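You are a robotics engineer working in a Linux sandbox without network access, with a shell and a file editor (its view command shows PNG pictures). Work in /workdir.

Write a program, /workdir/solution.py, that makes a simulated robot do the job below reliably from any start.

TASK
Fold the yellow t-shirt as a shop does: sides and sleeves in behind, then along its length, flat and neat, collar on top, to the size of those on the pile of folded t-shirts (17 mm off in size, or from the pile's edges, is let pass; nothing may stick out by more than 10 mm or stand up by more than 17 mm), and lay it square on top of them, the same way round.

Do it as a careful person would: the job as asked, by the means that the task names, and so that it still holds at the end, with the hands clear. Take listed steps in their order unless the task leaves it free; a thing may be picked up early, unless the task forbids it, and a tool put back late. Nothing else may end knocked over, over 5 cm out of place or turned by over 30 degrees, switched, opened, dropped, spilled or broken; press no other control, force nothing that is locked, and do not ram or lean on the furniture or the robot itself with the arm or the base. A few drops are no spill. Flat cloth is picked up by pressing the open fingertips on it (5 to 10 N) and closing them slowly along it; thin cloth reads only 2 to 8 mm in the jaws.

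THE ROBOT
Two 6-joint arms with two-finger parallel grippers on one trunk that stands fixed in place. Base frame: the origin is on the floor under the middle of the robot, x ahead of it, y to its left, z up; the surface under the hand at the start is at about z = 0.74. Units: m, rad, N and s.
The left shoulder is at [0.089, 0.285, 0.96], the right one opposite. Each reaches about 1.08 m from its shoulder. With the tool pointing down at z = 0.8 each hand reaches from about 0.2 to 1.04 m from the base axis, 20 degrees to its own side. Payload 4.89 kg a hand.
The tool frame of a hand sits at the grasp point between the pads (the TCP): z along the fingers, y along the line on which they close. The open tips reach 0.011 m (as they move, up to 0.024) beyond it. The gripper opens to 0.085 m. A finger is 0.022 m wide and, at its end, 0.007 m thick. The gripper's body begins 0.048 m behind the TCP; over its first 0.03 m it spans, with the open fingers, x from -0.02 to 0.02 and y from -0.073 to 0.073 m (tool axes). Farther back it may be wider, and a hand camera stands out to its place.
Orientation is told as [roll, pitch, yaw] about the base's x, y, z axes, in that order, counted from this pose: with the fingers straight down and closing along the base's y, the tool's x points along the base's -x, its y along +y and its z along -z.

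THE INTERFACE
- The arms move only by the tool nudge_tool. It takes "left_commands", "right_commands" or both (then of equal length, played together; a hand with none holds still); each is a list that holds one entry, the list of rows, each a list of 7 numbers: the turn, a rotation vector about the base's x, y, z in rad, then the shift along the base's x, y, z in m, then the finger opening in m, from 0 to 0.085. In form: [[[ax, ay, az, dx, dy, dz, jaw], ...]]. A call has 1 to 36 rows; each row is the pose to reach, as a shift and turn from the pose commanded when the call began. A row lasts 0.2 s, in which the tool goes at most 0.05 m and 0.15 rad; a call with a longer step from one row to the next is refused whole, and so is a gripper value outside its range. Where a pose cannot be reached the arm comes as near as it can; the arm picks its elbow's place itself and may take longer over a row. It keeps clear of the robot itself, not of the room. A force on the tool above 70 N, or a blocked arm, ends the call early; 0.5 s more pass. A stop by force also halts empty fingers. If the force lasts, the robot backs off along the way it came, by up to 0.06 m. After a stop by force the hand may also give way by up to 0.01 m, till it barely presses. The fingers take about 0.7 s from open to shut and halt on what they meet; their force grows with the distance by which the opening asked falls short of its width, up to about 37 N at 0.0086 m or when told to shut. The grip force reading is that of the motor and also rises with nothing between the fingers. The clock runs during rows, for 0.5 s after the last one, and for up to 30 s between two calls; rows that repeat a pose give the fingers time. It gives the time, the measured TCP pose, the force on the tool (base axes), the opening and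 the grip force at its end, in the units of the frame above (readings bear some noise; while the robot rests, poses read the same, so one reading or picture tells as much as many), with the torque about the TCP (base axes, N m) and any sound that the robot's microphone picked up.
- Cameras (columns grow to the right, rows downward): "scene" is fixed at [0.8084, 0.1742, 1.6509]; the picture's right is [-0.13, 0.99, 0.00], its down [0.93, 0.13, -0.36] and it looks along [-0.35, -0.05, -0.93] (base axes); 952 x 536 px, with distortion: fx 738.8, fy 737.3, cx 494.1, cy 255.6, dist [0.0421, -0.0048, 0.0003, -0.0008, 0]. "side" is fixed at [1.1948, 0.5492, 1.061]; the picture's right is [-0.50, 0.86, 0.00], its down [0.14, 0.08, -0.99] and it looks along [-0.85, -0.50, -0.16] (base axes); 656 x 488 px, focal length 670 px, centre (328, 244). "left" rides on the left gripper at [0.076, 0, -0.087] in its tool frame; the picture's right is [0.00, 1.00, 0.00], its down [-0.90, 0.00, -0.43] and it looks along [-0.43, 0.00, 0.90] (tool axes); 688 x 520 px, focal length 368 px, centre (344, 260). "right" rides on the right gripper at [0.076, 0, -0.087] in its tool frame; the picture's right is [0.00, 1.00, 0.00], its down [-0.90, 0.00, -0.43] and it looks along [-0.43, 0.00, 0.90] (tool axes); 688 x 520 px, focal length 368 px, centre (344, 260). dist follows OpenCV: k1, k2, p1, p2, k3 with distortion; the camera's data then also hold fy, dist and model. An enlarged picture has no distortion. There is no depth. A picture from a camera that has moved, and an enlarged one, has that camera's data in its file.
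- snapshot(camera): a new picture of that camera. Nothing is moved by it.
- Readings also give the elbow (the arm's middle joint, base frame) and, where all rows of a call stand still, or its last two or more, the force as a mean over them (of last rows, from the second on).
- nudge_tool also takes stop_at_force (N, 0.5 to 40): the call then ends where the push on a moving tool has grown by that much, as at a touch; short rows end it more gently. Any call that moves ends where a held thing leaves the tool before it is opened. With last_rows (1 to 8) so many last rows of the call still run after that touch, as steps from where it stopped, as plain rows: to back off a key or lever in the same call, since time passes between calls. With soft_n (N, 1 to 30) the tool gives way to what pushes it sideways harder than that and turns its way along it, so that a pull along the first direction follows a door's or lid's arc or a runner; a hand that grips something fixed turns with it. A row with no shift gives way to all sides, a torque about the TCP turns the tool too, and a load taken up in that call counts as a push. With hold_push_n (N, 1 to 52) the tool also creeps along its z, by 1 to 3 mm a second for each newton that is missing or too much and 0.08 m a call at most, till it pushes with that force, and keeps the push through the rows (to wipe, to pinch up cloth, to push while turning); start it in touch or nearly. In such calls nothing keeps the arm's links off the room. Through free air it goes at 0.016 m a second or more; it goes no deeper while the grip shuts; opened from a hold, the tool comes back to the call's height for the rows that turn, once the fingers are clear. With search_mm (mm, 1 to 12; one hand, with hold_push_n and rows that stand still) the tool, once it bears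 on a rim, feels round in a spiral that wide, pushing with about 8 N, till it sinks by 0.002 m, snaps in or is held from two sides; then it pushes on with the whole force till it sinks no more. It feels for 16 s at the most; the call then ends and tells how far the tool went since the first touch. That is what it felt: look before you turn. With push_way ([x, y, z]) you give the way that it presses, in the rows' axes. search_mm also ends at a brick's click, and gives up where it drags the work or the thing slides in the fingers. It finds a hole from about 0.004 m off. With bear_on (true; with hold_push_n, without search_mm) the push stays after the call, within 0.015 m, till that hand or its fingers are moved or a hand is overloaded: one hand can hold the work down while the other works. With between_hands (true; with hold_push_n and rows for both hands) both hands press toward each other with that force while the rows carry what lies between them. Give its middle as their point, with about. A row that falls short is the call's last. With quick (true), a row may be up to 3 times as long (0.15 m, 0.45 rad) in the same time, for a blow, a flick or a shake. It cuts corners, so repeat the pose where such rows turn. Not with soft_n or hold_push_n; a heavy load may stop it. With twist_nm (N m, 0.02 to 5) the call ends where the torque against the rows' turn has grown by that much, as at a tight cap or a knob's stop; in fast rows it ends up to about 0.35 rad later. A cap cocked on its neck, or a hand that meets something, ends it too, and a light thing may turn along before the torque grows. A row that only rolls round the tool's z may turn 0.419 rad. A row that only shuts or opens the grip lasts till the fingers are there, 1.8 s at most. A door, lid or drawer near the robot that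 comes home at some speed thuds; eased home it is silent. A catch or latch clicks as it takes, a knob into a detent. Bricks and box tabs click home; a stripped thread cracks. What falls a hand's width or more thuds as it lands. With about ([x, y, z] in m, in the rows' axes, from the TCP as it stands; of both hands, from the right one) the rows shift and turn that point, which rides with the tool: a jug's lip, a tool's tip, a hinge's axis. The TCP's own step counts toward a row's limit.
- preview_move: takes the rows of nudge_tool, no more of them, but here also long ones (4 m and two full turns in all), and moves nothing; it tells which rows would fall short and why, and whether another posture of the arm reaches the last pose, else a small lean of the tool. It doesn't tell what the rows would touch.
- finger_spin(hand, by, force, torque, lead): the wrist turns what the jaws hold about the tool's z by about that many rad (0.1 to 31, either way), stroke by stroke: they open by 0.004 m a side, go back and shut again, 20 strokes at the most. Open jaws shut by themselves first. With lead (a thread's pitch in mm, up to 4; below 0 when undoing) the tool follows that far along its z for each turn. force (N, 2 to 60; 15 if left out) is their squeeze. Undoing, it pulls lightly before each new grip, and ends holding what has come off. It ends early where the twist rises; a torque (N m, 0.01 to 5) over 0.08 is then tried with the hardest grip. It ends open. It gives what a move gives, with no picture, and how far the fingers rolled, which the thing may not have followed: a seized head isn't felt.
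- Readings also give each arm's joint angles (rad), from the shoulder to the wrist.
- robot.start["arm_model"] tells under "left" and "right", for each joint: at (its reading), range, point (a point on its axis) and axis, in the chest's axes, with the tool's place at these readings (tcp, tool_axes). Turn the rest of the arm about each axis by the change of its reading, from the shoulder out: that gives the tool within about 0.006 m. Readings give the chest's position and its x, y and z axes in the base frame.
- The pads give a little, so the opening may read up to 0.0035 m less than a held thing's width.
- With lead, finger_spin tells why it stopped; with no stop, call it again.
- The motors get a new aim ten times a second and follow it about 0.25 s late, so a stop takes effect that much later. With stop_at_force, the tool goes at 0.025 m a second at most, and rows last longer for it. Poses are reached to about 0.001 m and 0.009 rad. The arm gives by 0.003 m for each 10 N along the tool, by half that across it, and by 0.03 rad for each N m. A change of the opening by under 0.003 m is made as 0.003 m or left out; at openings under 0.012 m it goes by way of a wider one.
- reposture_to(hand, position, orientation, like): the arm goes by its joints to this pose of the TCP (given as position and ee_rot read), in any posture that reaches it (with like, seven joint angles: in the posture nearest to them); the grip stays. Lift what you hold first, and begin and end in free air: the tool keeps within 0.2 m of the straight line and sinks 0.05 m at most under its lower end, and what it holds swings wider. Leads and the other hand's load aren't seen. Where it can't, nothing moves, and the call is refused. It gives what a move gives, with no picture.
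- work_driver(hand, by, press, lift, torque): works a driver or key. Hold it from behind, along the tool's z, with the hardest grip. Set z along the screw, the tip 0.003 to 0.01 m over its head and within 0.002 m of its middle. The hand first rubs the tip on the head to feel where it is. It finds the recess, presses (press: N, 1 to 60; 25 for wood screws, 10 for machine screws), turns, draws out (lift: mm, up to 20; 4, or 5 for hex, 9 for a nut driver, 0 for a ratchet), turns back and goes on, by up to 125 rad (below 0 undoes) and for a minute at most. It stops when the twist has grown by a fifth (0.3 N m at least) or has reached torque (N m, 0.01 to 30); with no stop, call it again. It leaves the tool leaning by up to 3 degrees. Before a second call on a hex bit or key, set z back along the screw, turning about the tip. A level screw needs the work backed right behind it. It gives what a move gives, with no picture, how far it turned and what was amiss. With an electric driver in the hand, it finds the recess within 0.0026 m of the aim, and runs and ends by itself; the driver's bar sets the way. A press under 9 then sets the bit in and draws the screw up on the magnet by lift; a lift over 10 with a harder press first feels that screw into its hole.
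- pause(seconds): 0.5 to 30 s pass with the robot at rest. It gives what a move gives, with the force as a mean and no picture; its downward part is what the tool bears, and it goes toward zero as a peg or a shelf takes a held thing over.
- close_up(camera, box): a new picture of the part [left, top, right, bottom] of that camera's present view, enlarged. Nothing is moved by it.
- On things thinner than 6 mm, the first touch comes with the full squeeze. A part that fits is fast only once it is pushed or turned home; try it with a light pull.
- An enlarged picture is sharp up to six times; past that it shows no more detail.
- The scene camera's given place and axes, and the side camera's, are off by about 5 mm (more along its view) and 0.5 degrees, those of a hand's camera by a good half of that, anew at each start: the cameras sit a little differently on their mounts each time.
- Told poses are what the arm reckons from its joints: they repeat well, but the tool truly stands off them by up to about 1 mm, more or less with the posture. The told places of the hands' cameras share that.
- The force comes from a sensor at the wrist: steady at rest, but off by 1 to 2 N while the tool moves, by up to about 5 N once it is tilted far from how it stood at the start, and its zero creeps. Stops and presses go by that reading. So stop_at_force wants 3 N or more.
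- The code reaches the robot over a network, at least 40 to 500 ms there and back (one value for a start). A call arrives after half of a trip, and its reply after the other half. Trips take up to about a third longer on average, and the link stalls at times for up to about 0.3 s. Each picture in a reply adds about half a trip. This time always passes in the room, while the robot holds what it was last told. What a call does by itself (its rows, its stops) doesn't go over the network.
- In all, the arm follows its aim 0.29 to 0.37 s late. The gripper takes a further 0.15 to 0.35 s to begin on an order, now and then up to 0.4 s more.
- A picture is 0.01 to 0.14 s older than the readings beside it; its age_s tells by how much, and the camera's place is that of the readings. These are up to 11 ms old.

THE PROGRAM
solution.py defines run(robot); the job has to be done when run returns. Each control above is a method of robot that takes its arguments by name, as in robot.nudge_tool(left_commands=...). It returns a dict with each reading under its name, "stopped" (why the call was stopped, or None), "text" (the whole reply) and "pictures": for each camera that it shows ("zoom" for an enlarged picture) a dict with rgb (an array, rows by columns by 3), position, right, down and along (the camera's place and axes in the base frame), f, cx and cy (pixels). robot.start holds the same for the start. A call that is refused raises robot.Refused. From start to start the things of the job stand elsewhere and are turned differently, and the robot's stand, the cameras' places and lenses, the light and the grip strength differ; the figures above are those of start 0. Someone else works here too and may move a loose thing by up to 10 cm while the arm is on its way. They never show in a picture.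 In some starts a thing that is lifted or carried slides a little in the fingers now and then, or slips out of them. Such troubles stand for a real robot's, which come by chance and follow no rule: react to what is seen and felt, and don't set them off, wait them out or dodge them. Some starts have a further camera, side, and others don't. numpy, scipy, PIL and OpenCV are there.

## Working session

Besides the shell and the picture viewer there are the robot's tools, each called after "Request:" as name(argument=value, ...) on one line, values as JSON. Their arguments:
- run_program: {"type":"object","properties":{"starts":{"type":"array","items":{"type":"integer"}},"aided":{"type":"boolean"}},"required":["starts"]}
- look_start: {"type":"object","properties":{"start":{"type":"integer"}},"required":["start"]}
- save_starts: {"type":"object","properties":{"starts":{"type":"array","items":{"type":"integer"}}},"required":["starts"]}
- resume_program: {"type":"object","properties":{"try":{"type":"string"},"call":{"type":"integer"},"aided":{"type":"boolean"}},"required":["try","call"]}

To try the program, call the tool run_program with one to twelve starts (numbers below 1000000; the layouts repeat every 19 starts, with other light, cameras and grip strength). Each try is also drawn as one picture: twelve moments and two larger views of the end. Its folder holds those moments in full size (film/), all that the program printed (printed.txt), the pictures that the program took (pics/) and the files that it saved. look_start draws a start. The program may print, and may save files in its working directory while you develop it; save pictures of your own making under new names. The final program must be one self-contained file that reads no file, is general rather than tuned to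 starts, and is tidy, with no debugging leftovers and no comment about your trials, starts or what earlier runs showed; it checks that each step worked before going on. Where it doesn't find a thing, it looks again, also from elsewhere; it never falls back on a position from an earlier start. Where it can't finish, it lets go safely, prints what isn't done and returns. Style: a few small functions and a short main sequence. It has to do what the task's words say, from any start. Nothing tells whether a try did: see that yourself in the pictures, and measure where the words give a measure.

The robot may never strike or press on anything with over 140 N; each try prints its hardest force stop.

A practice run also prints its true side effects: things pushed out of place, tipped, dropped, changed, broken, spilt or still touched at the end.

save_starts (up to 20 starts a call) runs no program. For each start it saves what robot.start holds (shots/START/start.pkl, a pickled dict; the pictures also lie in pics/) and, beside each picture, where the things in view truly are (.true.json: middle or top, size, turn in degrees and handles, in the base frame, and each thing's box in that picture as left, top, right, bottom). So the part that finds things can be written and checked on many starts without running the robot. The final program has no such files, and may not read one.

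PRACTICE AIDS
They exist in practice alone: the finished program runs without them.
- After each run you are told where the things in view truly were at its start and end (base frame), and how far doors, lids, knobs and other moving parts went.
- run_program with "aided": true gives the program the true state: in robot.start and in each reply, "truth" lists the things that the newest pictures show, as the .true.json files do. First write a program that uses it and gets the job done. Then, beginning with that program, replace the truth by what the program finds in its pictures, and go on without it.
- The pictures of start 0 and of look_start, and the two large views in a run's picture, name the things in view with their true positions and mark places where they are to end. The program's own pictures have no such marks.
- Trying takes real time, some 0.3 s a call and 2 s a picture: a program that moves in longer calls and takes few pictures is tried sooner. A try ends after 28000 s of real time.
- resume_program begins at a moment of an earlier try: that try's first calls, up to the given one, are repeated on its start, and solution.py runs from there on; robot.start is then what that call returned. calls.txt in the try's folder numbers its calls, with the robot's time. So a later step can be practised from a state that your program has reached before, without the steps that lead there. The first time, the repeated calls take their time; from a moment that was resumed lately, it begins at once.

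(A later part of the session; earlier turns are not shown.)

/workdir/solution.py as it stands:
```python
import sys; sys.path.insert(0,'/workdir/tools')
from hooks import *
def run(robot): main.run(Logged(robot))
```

```bash
cd /workdir && cat tools/hooks.py
```

```text
import sys,time,os,re,json; sys.path.insert(0,'/workdir')
import numpy as np, cv2, main
from main import *
def say(*a):
    with open('log.txt','a') as f: print(*a,file=f)
main.print=lambda *a:say('   PRINT',*a)
def start_no(): return int(re.findall(r'start(\d+)',os.getcwd())[-1])
def start_data(i=None):
    import pickle
    return pickle.load(open(f'/workdir/shots/{(start_no() if i is None else i)%19}/start.pkl','rb'))
def saved_table(i=None):
    s=start_data(i); return Table([s['pictures'][c] for c in ('scene','left','right')])
S=SimpleNamespace(n=0,k=0,truth={},t0=time.time(),arms=None)
def keep(r):
    for t in (r.get('truth') or []): S.truth[t['name']]=t
def truth(name):
    for n,t in S.truth.items():
        if name in n: return t
def caller():
    f=sys._getframe(2); out=[]
    while f and len(out)<6:
        n=f.f_code.co_name
        if n not in('play','move','picture','<lambda>','call','run','<genexpr>','<listcomp>','<module>','wrapped') and not n.startswith('_'): out.append(n)
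        f=f.f_back
    return '<'.join(out[:3])
class Logged:
    def __init__(s,r):
        s.r=r; s.start=r.start; s.Refused=r.Refused; keep(r.start); say('begin',time.ctime())
    def __getattr__(s,name):
        def call(**kw):
            r=getattr(s.r,name)(**kw); S.n+=1; keep(r); t=truth('yellow')
            if name=='nudge_tool':
                say(f"[{S.n} t={r.get('clock')} w={time.time()-S.t0:.0f}] {caller()}",*[f"| {h[0]} {r[h+'_position']} F{r[h+'_force']} j{r[h+'_gripper_width']}" for h in HANDS if h+'_commands' in kw],(r.get('stopped') or '')[:110])
            else: say(f'[{S.n}] {name}',kw,caller())
            if t and name!='nudge_tool': say('      K',t.get('own_corners'),'n',t.get('neck'),'top',t['top_z'],'open',t.get('lies_open'),'c',t.get('centre'))
            return r
        return call
def save(name,rgb):
    S.k+=1; cv2.imwrite(f'top{S.k:02d}_{name}.png',rgb[...,::-1])
def px(grid,z):
    a=(z-grid[0,0]); return int(round(dot(a,grid[0,1]-grid[0,0])/abs(grid[0,1]-grid[0,0])**2)),int(round(dot(a,grid[1,0]-grid[0,0])/abs(grid[1,0]-grid[0,0])**2))
def wrap(owner,name,after=None,before=None):
    f=getattr(owner,name)
    def wrapped(*a,**k):
        if before: before(*a,**k)
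        r=f(*a,**k)
        if after: after(r,*a,**k)
        return r
    setattr(owner,name,wrapped)
def _shirt(r,s,view,grid,patch,before=None):
    im=view.copy()
    for q,m in list(zip(s.neck+s.up*PATTERN.points,s.met))[::3]: cv2.circle(im,px(grid,q),2,(0,255,0) if m>.5 else (255,0,0),-1)
    cv2.putText(im,'%d %s'%(s.match,'%.1f'%s.unevenness()),(90,1070),0,1.3,(0,255,255),2)
    save('shirt',im[380:,40:720])
    say('   SHIRT area %.3f up %s score %.0f uneven %.2f collar %.2f at %s dir %.0f'%(patch.area,s.face_up,s.match,s.unevenness(),s.collar.match,np.round(S.arms.table.local(s.centre),2),np.degrees(np.angle(np.conj(s.up/S.arms.table.along)))))
wrap(Shirt,'__init__',_shirt)
def _seen(r,*a,**k): S.view,S.grid=r[:2]
wrap(main,'see_yellow',_seen)
def _arms(r,s,*a): S.arms=s
wrap(Arms,'__init__',_arms)
def _plan(arms,plan):
    t=arms.table; say('   PLAN cost %.2f end %s forward %.0f grips'%(plan.cost,np.round(t.local(plan.end),3),np.degrees(np.angle(np.conj(plan.forward/t.along)))),{h:(complex(np.round(t.local(plane(q)),3)),q[3:6].round(2).tolist()) for h,q in plan.grips.items()})
wrap(main,'lay_out',before=_plan)
def _pp(r,arms,a,b,along,level,turn=0.,**k): S.way,S.turn=[a,b],turn
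wrap(main,'plan_press',_pp)
def _slide(arms,plan,force=4): say('   SLIDE',np.round(arms.table.local(np.array(S.way)),2),round(S.turn,2),force,plan and {h:'lean %.2f'%length(np.array(p)[:,4:6]).max() for h,p in plan[1].items()})
wrap(main,'slide',before=_slide)
def _pinch(arms,grips,out): say('   PINCH',{h:(complex(np.round(arms.table.local(plane(q)),3)),'lean %.2f'%length(q[4:6])) for h,q in grips.items()})
wrap(main,'pinch',before=_pinch)
def _pile(p,arms): S.pile=p; say('   PILE',np.round(p.centre,3),'local',np.round(arms.table.local(p.centre),3),'yaw %.1f size %.3f %.3f h %.3f'%(np.degrees(np.angle(p.up/1j)),p.length,p.width,p.height))
wrap(main,'see_pile',_pile)
def show_box(b,name,other=None):
    c=b if other is None else other
    g=c.centre+c.up*np.add.outer(np.arange(1,-1,-1/250),1j*np.arange(1,-1,-1/250))*(0.24 if b.length>0.3 else 0.16)
    rows,cols=(((g-S.grid[0,0])/(e-S.grid[0,0])).real.astype(np.float32) for e in (S.grid[1,0],S.grid[0,1]))
    im=cv2.remap(S.view,cols,rows,cv2.INTER_CUBIC)
    for x,col in ((b,(0,255,0)),(other,(255,0,0))):
        if x is not None: cv2.polylines(im,[np.array([px(g,x.place(a*x.length/2+1j*k*x.width/2)) for a,k in ((1,1),(1,-1),(-1,-1),(-1,1))])],True,col,1)
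    t=truth('yellow'); top=t['top_z'] if t else 0
    cv2.putText(im,'%.0fx%.0f out %.0f top %.0f'%(1000*b.length,1000*b.width,1000*b.sticks_out(),1000*(top-.74)),(5,490),0,0.9,(0,0,255),2)
    save(name,im); say('   BOX',name,'%.3f x %.3f'%(b.length,b.width),'extent',np.round([b.outline.real.min(),b.outline.imag.min(),b.outline.imag.max()],3),'top %.3f'%top,'local',np.round(S.arms.table.local(b.centre),3))
wrap(main,'fold_sides',lambda r,*a:show_box(r,'strip'))
wrap(main,'fold_length',lambda r,*a:show_box(r,'bundle'))
def marks(name,b):
    t=truth('yellow')
    if not t: return
    P=np.array(t['own_corners']+[t['neck']]); z=(plane(P)-b.centre)/b.up
    say('   MARKS',name,*['%s(%.0f,%.0f,%.0f)'%(n,1000*w.real,1000*w.imag,1000*(h-.74)) for n,w,h in zip('hem hem cuff cuff neck'.split(),z,P[:,2])])
def _topview(r,pictures,grid,height): S.last=(r,grid)
wrap(main,'top_view',_topview)
def _relief(r,*a): S.relief=r
wrap(main,'relief',_relief)
def _stacked(b,arms,p):
    S.view,S.grid=S.last; show_box(b,'onpile',p)
    im=cv2.applyColorMap(np.clip((S.relief-p.height)/.06*255,0,255).astype(np.uint8),cv2.COLORMAP_JET)*b.patch.filled[...,None]; cv2.circle(im,px(S.grid,b.peak),6,(255,255,255),2)
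    cv2.putText(im,'peak %.0f level %.0f'%(1000*b.height,1000*b.level),(85,390),0,.7,(255,255,255),2); save('relief',im[80:400,80:400,::-1])
    say('   RESULT off',np.round(1000*(b.centre-p.centre)/p.up,1),'turn %.1f'%np.degrees(np.angle(b.up/p.up)),'misfit %.0f'%(1000*misfit(b,p)),'peak %.0f at %s level %.0f'%(1000*b.height,np.round(1000*(b.peak-b.centre)/b.up),1000*b.level)); marks('onpile',b); piles('stacked')
wrap(main,'see_stacked',_stacked)
def _lined(b,*a):
    if not hasattr(b,'shown'): b.shown=1; show_box(b,'lined'); marks('lined',b)
wrap(main,'line_up',_lined)
def _tow(r,arms,b,p,*a): side_at(arms.robot,p.centre,0.79,0.17,'landed')
wrap(main,'tow',_tow)
def piles(name): say('   PILES',name,[(n.split()[1],t.get('centre'),t.get('yaw')) for n,t in S.truth.items() if 'folded' in n])
wrap(main,'settle',lambda r,arms,p:(side_at(arms.robot,p.centre,0.79,0.17,'end'),piles('settled')))
wrap(main,'see_pile',lambda *a:piles('seen'))
wrap(main,'plan_stacking',lambda r,arms,b,p:say('   DEPOT',np.round(arms.table.local(np.array(r[:2])),3),r[2]))
wrap(main,'push',before=lambda arms,p,way,d:say('   PUSH',np.round(arms.table.local(p.centre),3),np.round(np.conj(way/arms.table.along),2),round(d,3)))
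def why(arms,paths,start=None):
    rows=timed(start or arms.aim,paths); B={}; out={}
    for h in HANDS:
        span,roll,B[h]=posture(h,rows[h])
        out[h]=dict(span=span.max().round(3),roll=abs(roll).max().round(2),wall=(TABLE_DEPTH-arms.table.local(plane(B[h])).imag-RADII).min().round(3),table=((B[h][:,5:,2]-RADII[5:]).min()-TABLE_Z).round(3))
    ap=length(B['left'][:,:,None]-B['right'][:,None])-RADII[:,None]-RADII
    return {h:{k:float(v) for k,v in o.items()} for h,o in out.items()},float(ap.min().round(3)),[int(i) for i in np.unravel_index(ap.argmin(),ap.shape)]
def _easiest(r,arms,options):
    if r is None:
        rest={h:rest_pose(arms,h) for h in HANDS}; say('   NO OPTION of',len(options))
        for o in sorted(options,key=lambda o:o[0])[:4]: say('   WHY',list(o[1]),why(arms,{h:p[1:] for h,p in o[1].items()},{**rest,**{h:p[0] for h,p in o[1].items()}}))
wrap(main,'easiest',_easiest)
_move=Arms.move
def move(s,paths,*a,**k):
    try: return _move(s,paths,*a,**k)
    except Setback as e:
        if 'no room' in str(e): say('   NOROOM',caller(),why(s,paths),'from',{h:s.aim[h].round(2).tolist() for h in HANDS},'now %.3f'%clearance(s.pose,s.table),'to',{h:p[-1].round(2).tolist() for h,p in paths.items()})
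        raise
Arms.move=move
main.watch=lambda arms,place,name:side_at(arms.robot,place,0.79,0.17,name)
def side_at(robot,place,z,size=0.22,name='side'):
    p=robot.start['pictures'].get('side')
    if p is None: return
    c,r=project(p,space(np.array([place]),z)); w=p['f']*size/length(space(place,z)-p['position']); H,W=p['rgb'].shape[:2]
    box=[int(np.clip(c[0]-w,0,W-20)),int(np.clip(r[0]-w*.75,0,H-20)),int(np.clip(c[0]+w,20,W)),int(np.clip(r[0]+w*.75,20,H))]
    try: save('v'+name,robot.close_up(camera='side',box=box)['pictures']['zoom']['rgb'])
    except robot.Refused as e: say('refused',e)
def sweep(pictures,grid,low,high,step=0.0015,win=7):
    hs=np.arange(low,high,step); score=[]
    for h in hs:
        V=[]
        for p in pictures:
            g=cv2.remap(p['rgb'].astype(np.float32).sum(2),*project(p,space(grid,TABLE_Z+h)),cv2.INTER_LINEAR)
            g=cv2.GaussianBlur(g,(0,0),0.8)-cv2.GaussianBlur(g,(0,0),3); V.append(g/np.sqrt(cv2.GaussianBlur(g*g,(0,0),win/2)+0.3))
        score.append(cv2.GaussianBlur(sum(a*b for a,b in zip(V,V[1:])),(0,0),win/2))
    score=np.array(score); return hs[score.argmax(0)],score.max(0)/(len(pictures)-1)
def parts(rows,table):
    out={}; balls={}
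    for h in HANDS:
        span,roll,balls[h]=posture(h,rows[h]); wrist=balls[h][:,WRIST]
        ob=np.hypot(np.maximum(0,wrist[...,0]-BEAM_FRONT),np.maximum(0,wrist[...,2]-BEAM_TOP))
        d=dict(reach=10*(ARM_SPAN+.006-span),near=span-LEAST_SPAN,roll=.3*(3-abs(roll)),wall=(TABLE_DEPTH-table.local(plane(balls[h])).imag-RADII).min(1),
               table=(balls[h][:,5:,2]-RADII[5:]).min(1)-TABLE_Z+.01,beam=(np.minimum(ob,abs(plane(wrist)-MAST)-.03)-RADII[WRIST]).min(1),
               shoulder=(length(wrist[:,:,None]-balls[h][:,None,SHOULDER])-RADII[WRIST][:,None]-RADII[SHOULDER]).min((1,2)),axis=abs(plane(wrist[:,8])-BASE[h])-.18)
        out.update({h[0]+'.'+k:v for k,v in d.items()})
    out['arms']=(length(balls['left'][:,:,None]-balls['right'][:,None])-RADII[:,None]-RADII).min((1,2))
    return ' '.join('%s %.3f@%.1f'%(k,v.min(),v.argmin()/len(v)) for k,v in out.items() if v.min()<.02)
```

```bash
cd /workdir && grep -h -B3 -A3 "PRINT" runs/042_start1/log.txt | cut -c1-260 | tail -20; grep -h "NOROOM" runs/042_start7/log.txt | cut -c1-600; cat tools/sl.sh; cat tools/mont.py; cat tools/dataset.py; cat /tmp/collars.py
```

```text
[87 t=183.4 w=706] slide<draw_pile<stack | l [0.9334, 0.3157, 0.7868] F[-1.9, -0.8, 12.8] j0.0813 
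[88 t=187.1 w=712] slide<draw_pile<stack | l [0.7196, 0.0306, 0.7848] F[4.7, 6.0, 16.1] j0.0835 
[89 t=188.3 w=715] slide<draw_pile<stack | l [0.7159, 0.0293, 0.8199] F[-0.4, -0.3, 0.1] j0.0795 stopped in row 3 (left hand): the held thing left the tool; the commanded pose is now the measured one
   PRINT Setback: stopped in row 3 (left hand): the held thing left the tool; the commanded pose is now the measured one
[90 t=194.3 w=719] travel | l [0.4071, 0.6561, 1.0843] F[-0.2, -0.4, -1.2] j0.0853 | r [0.4065, -0.6569, 1.0851] F[0.2, 0.2, 0.1] j0.0853 
   NOROOM travel<look_down_on<see_yellow ({'left': {'span': 0.472, 'roll': 0.32, 'wall': 0.934, 'table': 0.05}, 'right': {'span': 0.762, 'roll': 0.21, 'wall': 0.01, 'table': 0.05}}, 0.388, [1, 21, 21]) from {'left': [0.41, 0.66, 0.32, 0.6, 0.0, 0.0, 0.08], 'right': [0.45, -0.33, 0.4, 0.0, 0.2, 0.0, 0.08]} now 0.060 to {'left': [0.41, 0.66, 0.32, 0.6, 0.0, 0.0, 0.08], 'right': [0.75, -0.58, 0.34, -0.23, -0.18, 0.04, 0.08]}
cd /workdir; for d in runs/$1; do echo "== $d"; grep -v "^\[\|   K \|^begin\|WHY\|NO OPTION\|${2:-XXXX}" $d/log.txt | uniq | cut -c4-${3:-140} | sed 's/ grips .*//'; done
import cv2,numpy as np,glob,sys
# usage: mont.py size ncol spec...   spec = run_start:NN,NN
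S,n=int(sys.argv[1]),int(sys.argv[2]); ims=[]
for spec in sys.argv[3:]:
    r,ks=spec.split(':'); r=r.replace('_','_start')
    for k in ks.split(','):
        for f in sorted(glob.glob(f'/workdir/runs/{r}/top{int(k):02d}_*.png' if k.isdigit() else f'/workdir/runs/{r}/top*{k}*.png')):
            im=cv2.imread(f); s=S/max(im.shape[:2]); im=cv2.resize(im,None,fx=s,fy=s,interpolation=cv2.INTER_AREA)
            im=np.pad(im,((0,S-im.shape[0]),(0,S-im.shape[1]),(0,0))); cv2.putText(im,r.replace('_start','s')+' '+f.split('/top')[-1][:-4],(4,14),0,.45,(0,0,255),1); ims.append(im)
while len(ims)%n: ims.append(np.zeros((S,S,3),np.uint8))
cv2.imwrite('/workdir/viz/a.jpg',np.vstack([np.hstack(ims[i:i+n]) for i in range(0,len(ims),n)]),[1,85])
"""dataset.py 'runglob,..' -> /tmp/ds/RUN_k.pkl with (view crop, patch) of each logged SHIRT with area>.06"""
import sys,glob,re,pickle; sys.path.insert(0,'/workdir/tools')
from hooks import *
from geo import loadpic
os.makedirs('/tmp/ds',exist_ok=True)
for d in sorted(x for g in sys.argv[1].split(',') for x in glob.glob('runs/'+g)):
    t=saved_table(int(d.split('start')[1]))
    files=[f for f in sorted(glob.glob(d+'/pics/*.png')) if re.search('(left|right).png',f) and '/000_' not in f]
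    k=n=0
    grid = t.place(np.add.outer(np.arange(1.0, -0.1, -0.001), 1j * np.arange(-0.08, 0.72, 0.001)))[350:,:760]
    for l in open(d+'/log.txt'):
        if re.search(r"snapshot \{'camera': '(left|right)",l): k+=1
        if l.startswith('      K'): K=l
        m=re.match(r'   SHIRT area (\S+) up (\S+)',l)
        if m:
            n+=1
            if float(m[1])>.06:
                view=top_view([loadpic(f) for f in files[k-2:k]],grid,.003)
                pickle.dump((cv2.imencode('.png',view)[1],grid[0,0],grid[1,0]-grid[0,0],grid[0,1]-grid[0,0],float(m[1]),m[2]=='True',K),open(f'/tmp/ds/{d[5:]}_{n:02d}.pkl','wb'))
import sys,glob,pickle; sys.path[:0]=['/workdir/tools','/workdir']
from main import *
def px(grid,z):
    a=(z-grid[0,0]); return int(round(dot(a,grid[0,1]-grid[0,0])/abs(grid[0,1]-grid[0,0])**2)),int(round(dot(a,grid[1,0]-grid[0,0])/abs(grid[1,0]-grid[0,0])**2))
tiles=[]
for f in sorted(glob.glob('/tmp/ds/03[69]*.pkl')+glob.glob('/tmp/ds/040*.pkl')):
    enc,g0,dr,dc,area,face,K=pickle.load(open(f,'rb'))
    if area<.128 or face: continue
    view=cv2.imdecode(enc,1); grid=g0+np.add.outer(np.arange(view.shape[0])*dr,np.arange(view.shape[1])*dc)
    p=largest_patch(is_yellow(view),grid); s=Shirt.__new__(Shirt); Shirt.__init__(s,view,grid,p)
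    g=s.neck+s.up*np.add.outer(np.arange(.03,-.20,-.0016),1j*np.arange(.265,-.265,-.0016))
    rows,cols=(((g-g0)/e).real.astype(np.float32) for e in (dr,dc)); im=cv2.remap(view,cols,rows,cv2.INTER_AREA)
    for q in (s.collar.place+s.collar.up*PATTERN.points[COLLAR]): cv2.circle(im,px(g,q),1,(255,0,0),-1)
    spine, hem = s.collar.place - sum(s.hem_corners.values()) / 2, s.hem_corners[1] - s.hem_corners[-1]
    outline = (s.points - s.collar.place) / unit(spine); waists = [np.ptp(np.r_[0, outline.imag[np.abs(outline.real + d) < 0.004]]) for d in (0.25, 0.33)]
    cv2.putText(im,'%s c%.2f u%.1f'%(f[8:-4].replace('start',''),s.collar.match,s.unevenness()),(60,105),0,.45,(0,0,255),1)
    cv2.putText(im,'L%.0f w%.0f %.0f h%.0f'%(1000*abs(spine),1000*waists[0],1000*waists[1],1000*abs(hem)),(70,125),0,.45,(0,0,255),1)
    tiles.append(im[...,::-1])
n=6; tiles+=[tiles[0]*0]*(-len(tiles)%n); cv2.imwrite('/workdir/viz/a.jpg',np.vstack([np.hstack(tiles[i:i+n]) for i in range(0,len(tiles),n)])); print(len(tiles))
```

```bash
cd /workdir && tail -30 runs/042_start1/printed.txt; tail -8 runs/042_start1/calls.txt | cut -c1-300; ls runs/042_start1 runs/042_start10; cat tools/mock3.py
```

```text
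83 172.4 s nudge_tool
84 172.4 s snapshot
85 177.5 s nudge_tool
86 180.7 s nudge_tool
87 183.4 s nudge_tool
88 187.1 s nudge_tool
89 188.3 s nudge_tool
90 194.3 s nudge_tool
runs/042_start1:
calls.txt
film
film.png
log.txt
pics
printed.txt
solution.py
top01_shirt.png
top02_shirt.png
top03_shirt.png
top04_shirt.png
top05_shirt.png
top06_strip.png
top07_bundle.png
top08_lined.png

runs/042_start10:
calls.txt
film
film.png
log.txt
pics
printed.txt
solution.py
top01_shirt.png
top02_shirt.png
top03_shirt.png
top04_shirt.png
top05_shirt.png
top06_shirt.png
top07_shirt.png
top08_shirt.png
top09_shirt.png
"""dry run with a synthetic cloth: python3 tools/mock3.py START..."""
import sys,os,pickle,glob,json,time; sys.path[:0]=['/workdir/tools','/workdir']
import numpy as np, cv2
from mock2 import Mock,R0
import solution, hooks; from hooks import *
G=np.add.outer(np.arange(-0.1,1.4,0.001),1j*np.arange(-1,1,0.001))
def look(im,z): return cv2.remap(im,((z.imag+1)*1000).astype(np.float32),((z.real+0.1)*1000).astype(np.float32),cv2.INTER_NEAREST)
def poly(z): return cv2.fillPoly(np.zeros(G.shape,np.uint8),[np.c_[(z.imag+1)*1000,(z.real+.1)*1000].round().astype(np.int32)],1)
half=np.array([z for _,z in HALF_OUTLINE]); OUT=np.r_[half,np.conj(half[::-1])]
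W=SimpleNamespace()
def flat(neck,up,face): W.mask=poly(neck+up*OUT); W.face=face; W.print=neck-0.15*up; W.h=0.003; W.heap=None
class M(Mock):
    def snapshot(s,camera):
        if camera not in HANDS: return dict(s.st)
        R=s.R[camera]; pos=s.p[camera]+R@[0.076,0,-0.087]
        p=dict(position=pos,right=R@[0,1,0],down=R@[-.9026,0,-.4305],along=R@[-.4305,0,.9026],f=368,cx=344,cy=260)
        c,r=np.meshgrid(np.arange(688),np.arange(520)); d=p['along']+((c-344)/368)[...,None]*p['right']+((r-260)/368)[...,None]*p['down']
        hit=lambda h:plane(pos+d*((TABLE_Z+h-pos[2])/np.minimum(d[...,2],-1e-3))[...,None])
        im=np.full((520,688,3),(190,185,175),np.uint8)
        z=hit(0.033); on=look(W.pile,z)>0; im[on]=(60,90,170); im[on&(abs(z-W.pc)<0.03)]=(200,60,60)
        z=hit(W.h); on=look(W.mask,z)>0; im[on]=(220,170,40)
        if W.face: im[on&(abs(z-W.print)<0.03)]=(30,60,160)
        p['rgb']=im; return dict(s.st,pictures={camera:p})
def laid(r,arms,plan):
    if plan.body is None:
        k=np.argmin([abs(plane(q)-W.cuff) for q in plan.grips.values()]); sg=SIDE[list(plan.grips)[k]]
        cuff=plan.end+sg*0.25*plan.turned
        for side in (1,-1):
            a,b=mirrored(CUFF_TOP,side),mirrored(HEM_CORNER,-side)
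            up=-sg*plan.turned/unit(b-a); neck=cuff-up*a
            if dot(neck-plan.end,plan.forward)<0: break
        flat(neck,up,side*W.sg>0); W.mask*=(dot(G-plan.end,plan.forward)<0.02)
    else: flat(plan.end+0.085*plan.forward,plan.forward,not W.face)
def planned(r,*a): pass
def slid(r,arms,plan,force=4):
    place,goal,turn=S.way[0],S.way[-1],S.turn
    if force>5: W.pile=look(W.pile,G-goal+place); W.pc+=goal-place; return
    W.mask=look(W.mask,(G-goal)*np.exp(-1j*turn)+place); W.print=goal+(W.print-place)*np.exp(1j*turn); W.heap=W.heap and (W.heap[0],goal+(W.heap[1]-place)*np.exp(1j*turn),W.heap[2]); W.cuff=goal+(W.cuff-place)*np.exp(1j*turn)
wrap(main,'plan_fold',planned); wrap(main,'slide',slid)
def folded(r,arms,plan):
    e=list(plan[2].values())[0]; crease,square=(e[0]+e[2])/2,unit(e[0]-e[2])
    if W.mask.sum()<76000: crease=crease+.03*square
    if len(plan[1])==1 and not W.__dict__.pop('half',0): W.half=1; W.mask=W.mask*((dot(G-crease,square)<0)|(abs(G-plane(list(plan[1].values())[0][0]))>0.17)).astype(np.uint8)
    else:
        keep=dot(G-crease,square)<0; W.mask=(W.mask|look(W.mask,G-2*dot(G-crease,square)*square))*keep.astype(np.uint8)
        if W.mask.sum()<60000: W.face=True; W.print=G[W.mask>0].mean()
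def stacked(r,arms,bundle,pile,*a,**k): W.mask=look(W.mask,(G-pile.centre)/pile.up*bundle.up+bundle.centre); W.h=.05; W.print=pile.centre
def pushed(r,arms,pile,way,dist): d=way*dist; W.pile=look(W.pile,G-d); W.mask=look(W.mask,G-d); W.pc+=d; W.print+=d
wrap(main,'push',pushed); wrap(main,'lay_out',laid); wrap(main,'fold',folded); wrap(main,'tow',stacked)
for st in map(int,sys.argv[1:]):
    d=f'/tmp/runs/999_start{st}'; os.makedirs(d,exist_ok=True); os.chdir(d); os.system('rm -f *'); S.k=S.n=0; np.random.seed(st); W.sg=1 if st%38<19 else -1
    seen=pickle.load(open(f'/workdir/runs/025_start{st%19}/seen.pkl','rb')); P=seen['pile']; W.pile=poly(P.points); W.pc=P.centre
    W.mask=poly(seen['shirt'][2].points); W.face=False; W.h=0.003; W.print=0; W.heap=None
    m=M(st,[]); t=time.time()
    real=main.see_shirt; first=[1]
    def see(arms,before=None):
        r=real(arms,before)
        if first:
            first.clear(); seen['shirt'][2].tree=cKDTree(space(seen['shirt'][2].points)); r=Shirt(*seen['shirt']); a,b=max(combinations(r.corners(),2),key=lambda ab:abs(ab[0][0]-ab[1][0])+ab[0][2]+ab[1][2]); W.cuff=min((a[0],b[0]),key=lambda z:S.arms.table.local(z).real)
            return r
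        return r
    main.see_shirt=see; solution.run(m); main.see_shirt=real
    print('=====',st,'clock',m.st['clock'],'cpu %.0f'%(time.time()-t),flush=True); os.system(r'grep -v "^\[" log.txt | grep -v "   K " | grep -v "^begin\|WHY\|PILES\|MARKS\|NO OPTION" | uniq -c | cut -c5- | sed "s/{.neck.*//" | cut -c1-170 | head -60')
```

```bash
cd /workdir && python3 tools/dataset.py '042_*' && ls /tmp/ds | wc -l && sed -i "s#glob.glob('/tmp/ds/03\[69\]\*.pkl')+glob.glob('/tmp/ds/040\*.pkl')#glob.glob('/tmp/ds/03[69]*.pkl')+glob.glob('/tmp/ds/04*.pkl')#" /tmp/collars.py && python3 /tmp/collars.py
```

```text
274
60
```

View /workdir/viz/a.jpg

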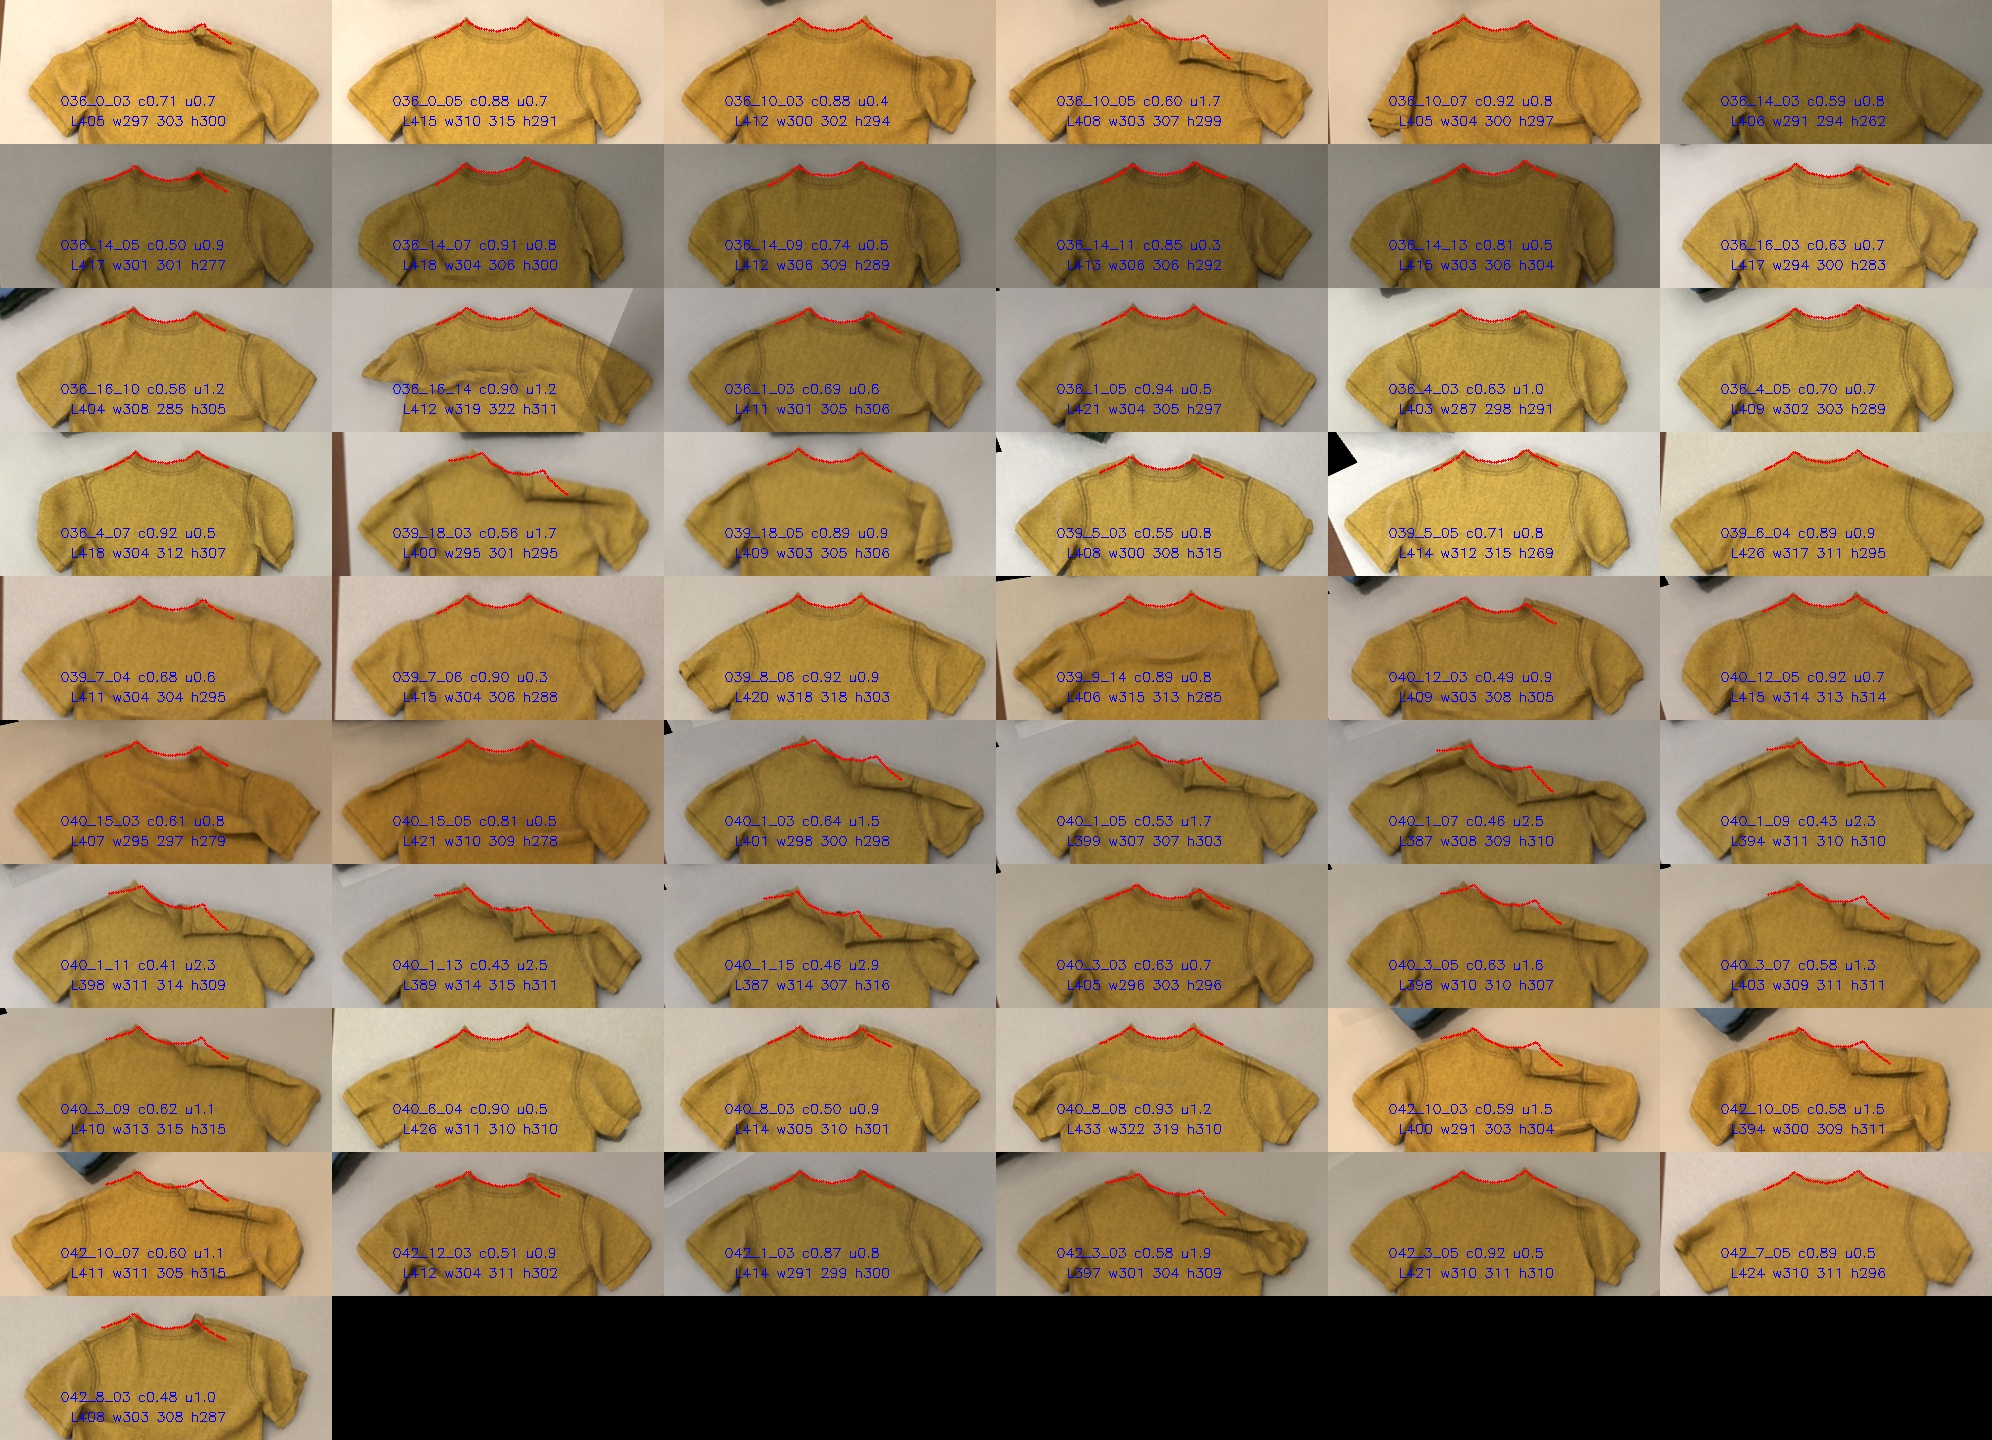

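```bash
cd /workdir && python3 tools/mont.py 330 6 042_10:2,3,4,5,6,7 040_1:2,3,4,5,6,7 040_3:2,3,4,5,6,7 042_3:2,3,4,5 039_18:3,4 && for r in 042_start10 040_start1 040_start3 042_start3 042_start1 042_start12; do echo == $r; grep "PLAN" runs/$r/log.txt | cut -c1-200 | head -6; done
```

```text
== 042_start10
   PLAN cost 0.02 end (0.4+0.27j) forward 20 grips {'left': ((0.352+0.059j), [0.67, 0.01, -0.05]), 'right': ((0.274+0.271j), [0.23, -0.03, 0.04])}
   PLAN cost 5.81 end (0.4+0.31j) forward 25 grips {'left': ((0.143+0.144j), [-0.84, 0.04, 0.03]), 'right': ((0.301+0.445j), [0.22, -0.01, 0.05])}
   PLAN cost 4.93 end (0.12+0.27j) forward -176 grips {'left': ((0.5+0.156j), [-0.64, -0.03, -0.04]), 'right': ((0.379+0.44j), [-1.7, -0.05, 0.01])}
   PLAN cost 5.24 end (0.4+0.31j) forward 29 grips {'left': ((0.128+0.123j), [-1.41, 0.05, 0.01]), 'right': ((0.106+0.435j), [-0.35, 0.02, 0.05])}
   PLAN cost 6.90 end (0.1+0.27j) forward 180 grips {'left': ((0.494+0.144j), [-0.74, -0.03, -0.04]), 'right': ((0.32+0.475j), [-1.8, -0.05, 0.01])}
   PLAN cost 5.81 end (0.4+0.29j) forward 25 grips {'left': ((0.083+0.104j), [-1.31, 0.05, 0.01]), 'right': ((0.103+0.468j), [-0.25, 0.01, 0.05])}
== 040_start1
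   PLAN cost 0.02 end (0.42+0.33j) forward 35 grips {'left': ((0.451+0.129j), [0.16, -0.01, -0.05]), 'right': ((0.281+0.283j), [-0.34, -0.01, 0.05])}
   PLAN cost 0.52 end (0.42+0.29j) forward 15 grips {'left': ((0.195+0.134j), [-1.18, 0.05, 0.02]), 'right': ((0.244+0.473j), [-0.12, 0.01, 0.05])}
   PLAN cost 7.12 end (0.1+0.27j) forward -180 grips {'left': ((0.484+0.125j), [-0.5, -0.02, -0.04]), 'right': ((0.395+0.452j), [-1.56, -0.05, 0.18])}
   PLAN cost 0.49 end (0.42+0.29j) forward 20 grips {'left': ((0.077+0.11j), [-1.23, 0.05, 0.02]), 'right': ((0.094+0.444j), [-0.17, 0.01, 0.05])}
   PLAN cost 7.09 end (0.1+0.27j) forward -180 grips {'left': ((0.498+0.131j), [-0.58, -0.03, -0.04]), 'right': ((0.382+0.452j), [-1.64, -0.05, 0.04])}
   PLAN cost 0.47 end (0.42+0.29j) forward 20 grips {'left': ((0.085+0.089j), [-1.33, 0.05, 0.01]), 'right': ((0.083+0.431j), [-0.27, 0.01, 0.05])}
== 040_start3
   PLAN cost 0.00 end (0.42+0.33j) forward 36 grips {'left': ((0.425+0.083j), [0.46, -0.01, -0.06]), 'right': ((0.281+0.256j), [-0.12, -0.01, 0.05])}
   PLAN cost 0.60 end (0.42+0.29j) forward 16 grips {'left': ((0.192+0.13j), [-1.13, 0.05, 0.02]), 'right': ((0.257+0.465j), [-0.07, 0.0, 0.05])}
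   PLAN cost 7.77 end (0.1+0.27j) forward -174 grips {'left': ((0.479+0.12j), [-0.53, -0.03, -0.04]), 'right': ((0.387+0.454j), [-1.59, -0.05, 0.18])}
   PLAN cost 0.53 end (0.42+0.29j) forward 16 grips {'left': ((0.088+0.083j), [-1.4, 0.05, 0.01]), 'right': ((0.066+0.423j), [-0.34, 0.02, 0.05])}
   PLAN cost 7.78 end (0.1+0.27j) forward -174 grips {'left': ((0.476+0.129j), [-0.48, -0.02, -0.04]), 'right': ((0.388+0.458j), [-1.54, -0.06, 0.23])}
   PLAN cost 0.52 end (0.42+0.29j) forward 16 grips {'left': ((0.102+0.097j), [-1.43, 0.05, 0.01]), 'right': ((0.057+0.436j), [-0.37, 0.02, 0.05])}
== 042_start3
   PLAN cost 0.00 end (0.42+0.33j) forward 36 grips {'left': ((0.425+0.083j), [0.46, -0.01, -0.06]), 'right': ((0.281+0.256j), [-0.12, -0.01, 0.05])}
   PLAN cost 6.15 end (0.4+0.33j) forward 36 grips {'left': ((0.19+0.148j), [-1.07, 0.04, 0.02]), 'right': ((0.282+0.475j), [-0.01, 0.0, 0.05])}
   PLAN cost 6.88 end (0.1+0.27j) forward -174 grips {'left': ((0.52+0.2j), [-0.82, -0.04, -0.03]), 'right': ((0.342+0.443j), [-1.88, -0.05, 0.02])}
   PLAN cost 5.22 end (0.38+0.33j) forward 36 grips {'left': ((0.091+0.127j), [-1.45, 0.05, 0.01]), 'right': ((0.058+0.418j), [-0.39, 0.02, 0.05])}
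== 042_start1
   PLAN cost 0.03 end (0.44+0.33j) forward 35 grips {'left': ((0.452+0.13j), [0.09, -0.01, -0.05]), 'right': ((0.281+0.283j), [-0.49, -0.01, 0.06])}
   PLAN cost 5.35 end (0.4+0.33j) forward 35 grips {'left': ((0.244+0.132j), [-1.21, 0.05, 0.02]), 'right': ((0.28+0.471j), [-0.15, 0.01, 0.05])}
== 042_start12
   PLAN cost 0.02 end (0.38+0.33j) forward 35 grips {'left': ((0.438+0.144j), [0.19, -0.01, -0.05]), 'right': ((0.275+0.305j), [-0.3, -0.01, 0.05])}
   PLAN cost 7.83 end (0.38+0.33j) forward 35 grips {'left': ((0.146+0.139j), [-1.14, 0.05, 0.02]), 'right': ((0.206+0.478j), [-0.08, 0.0, 0.05])}
```

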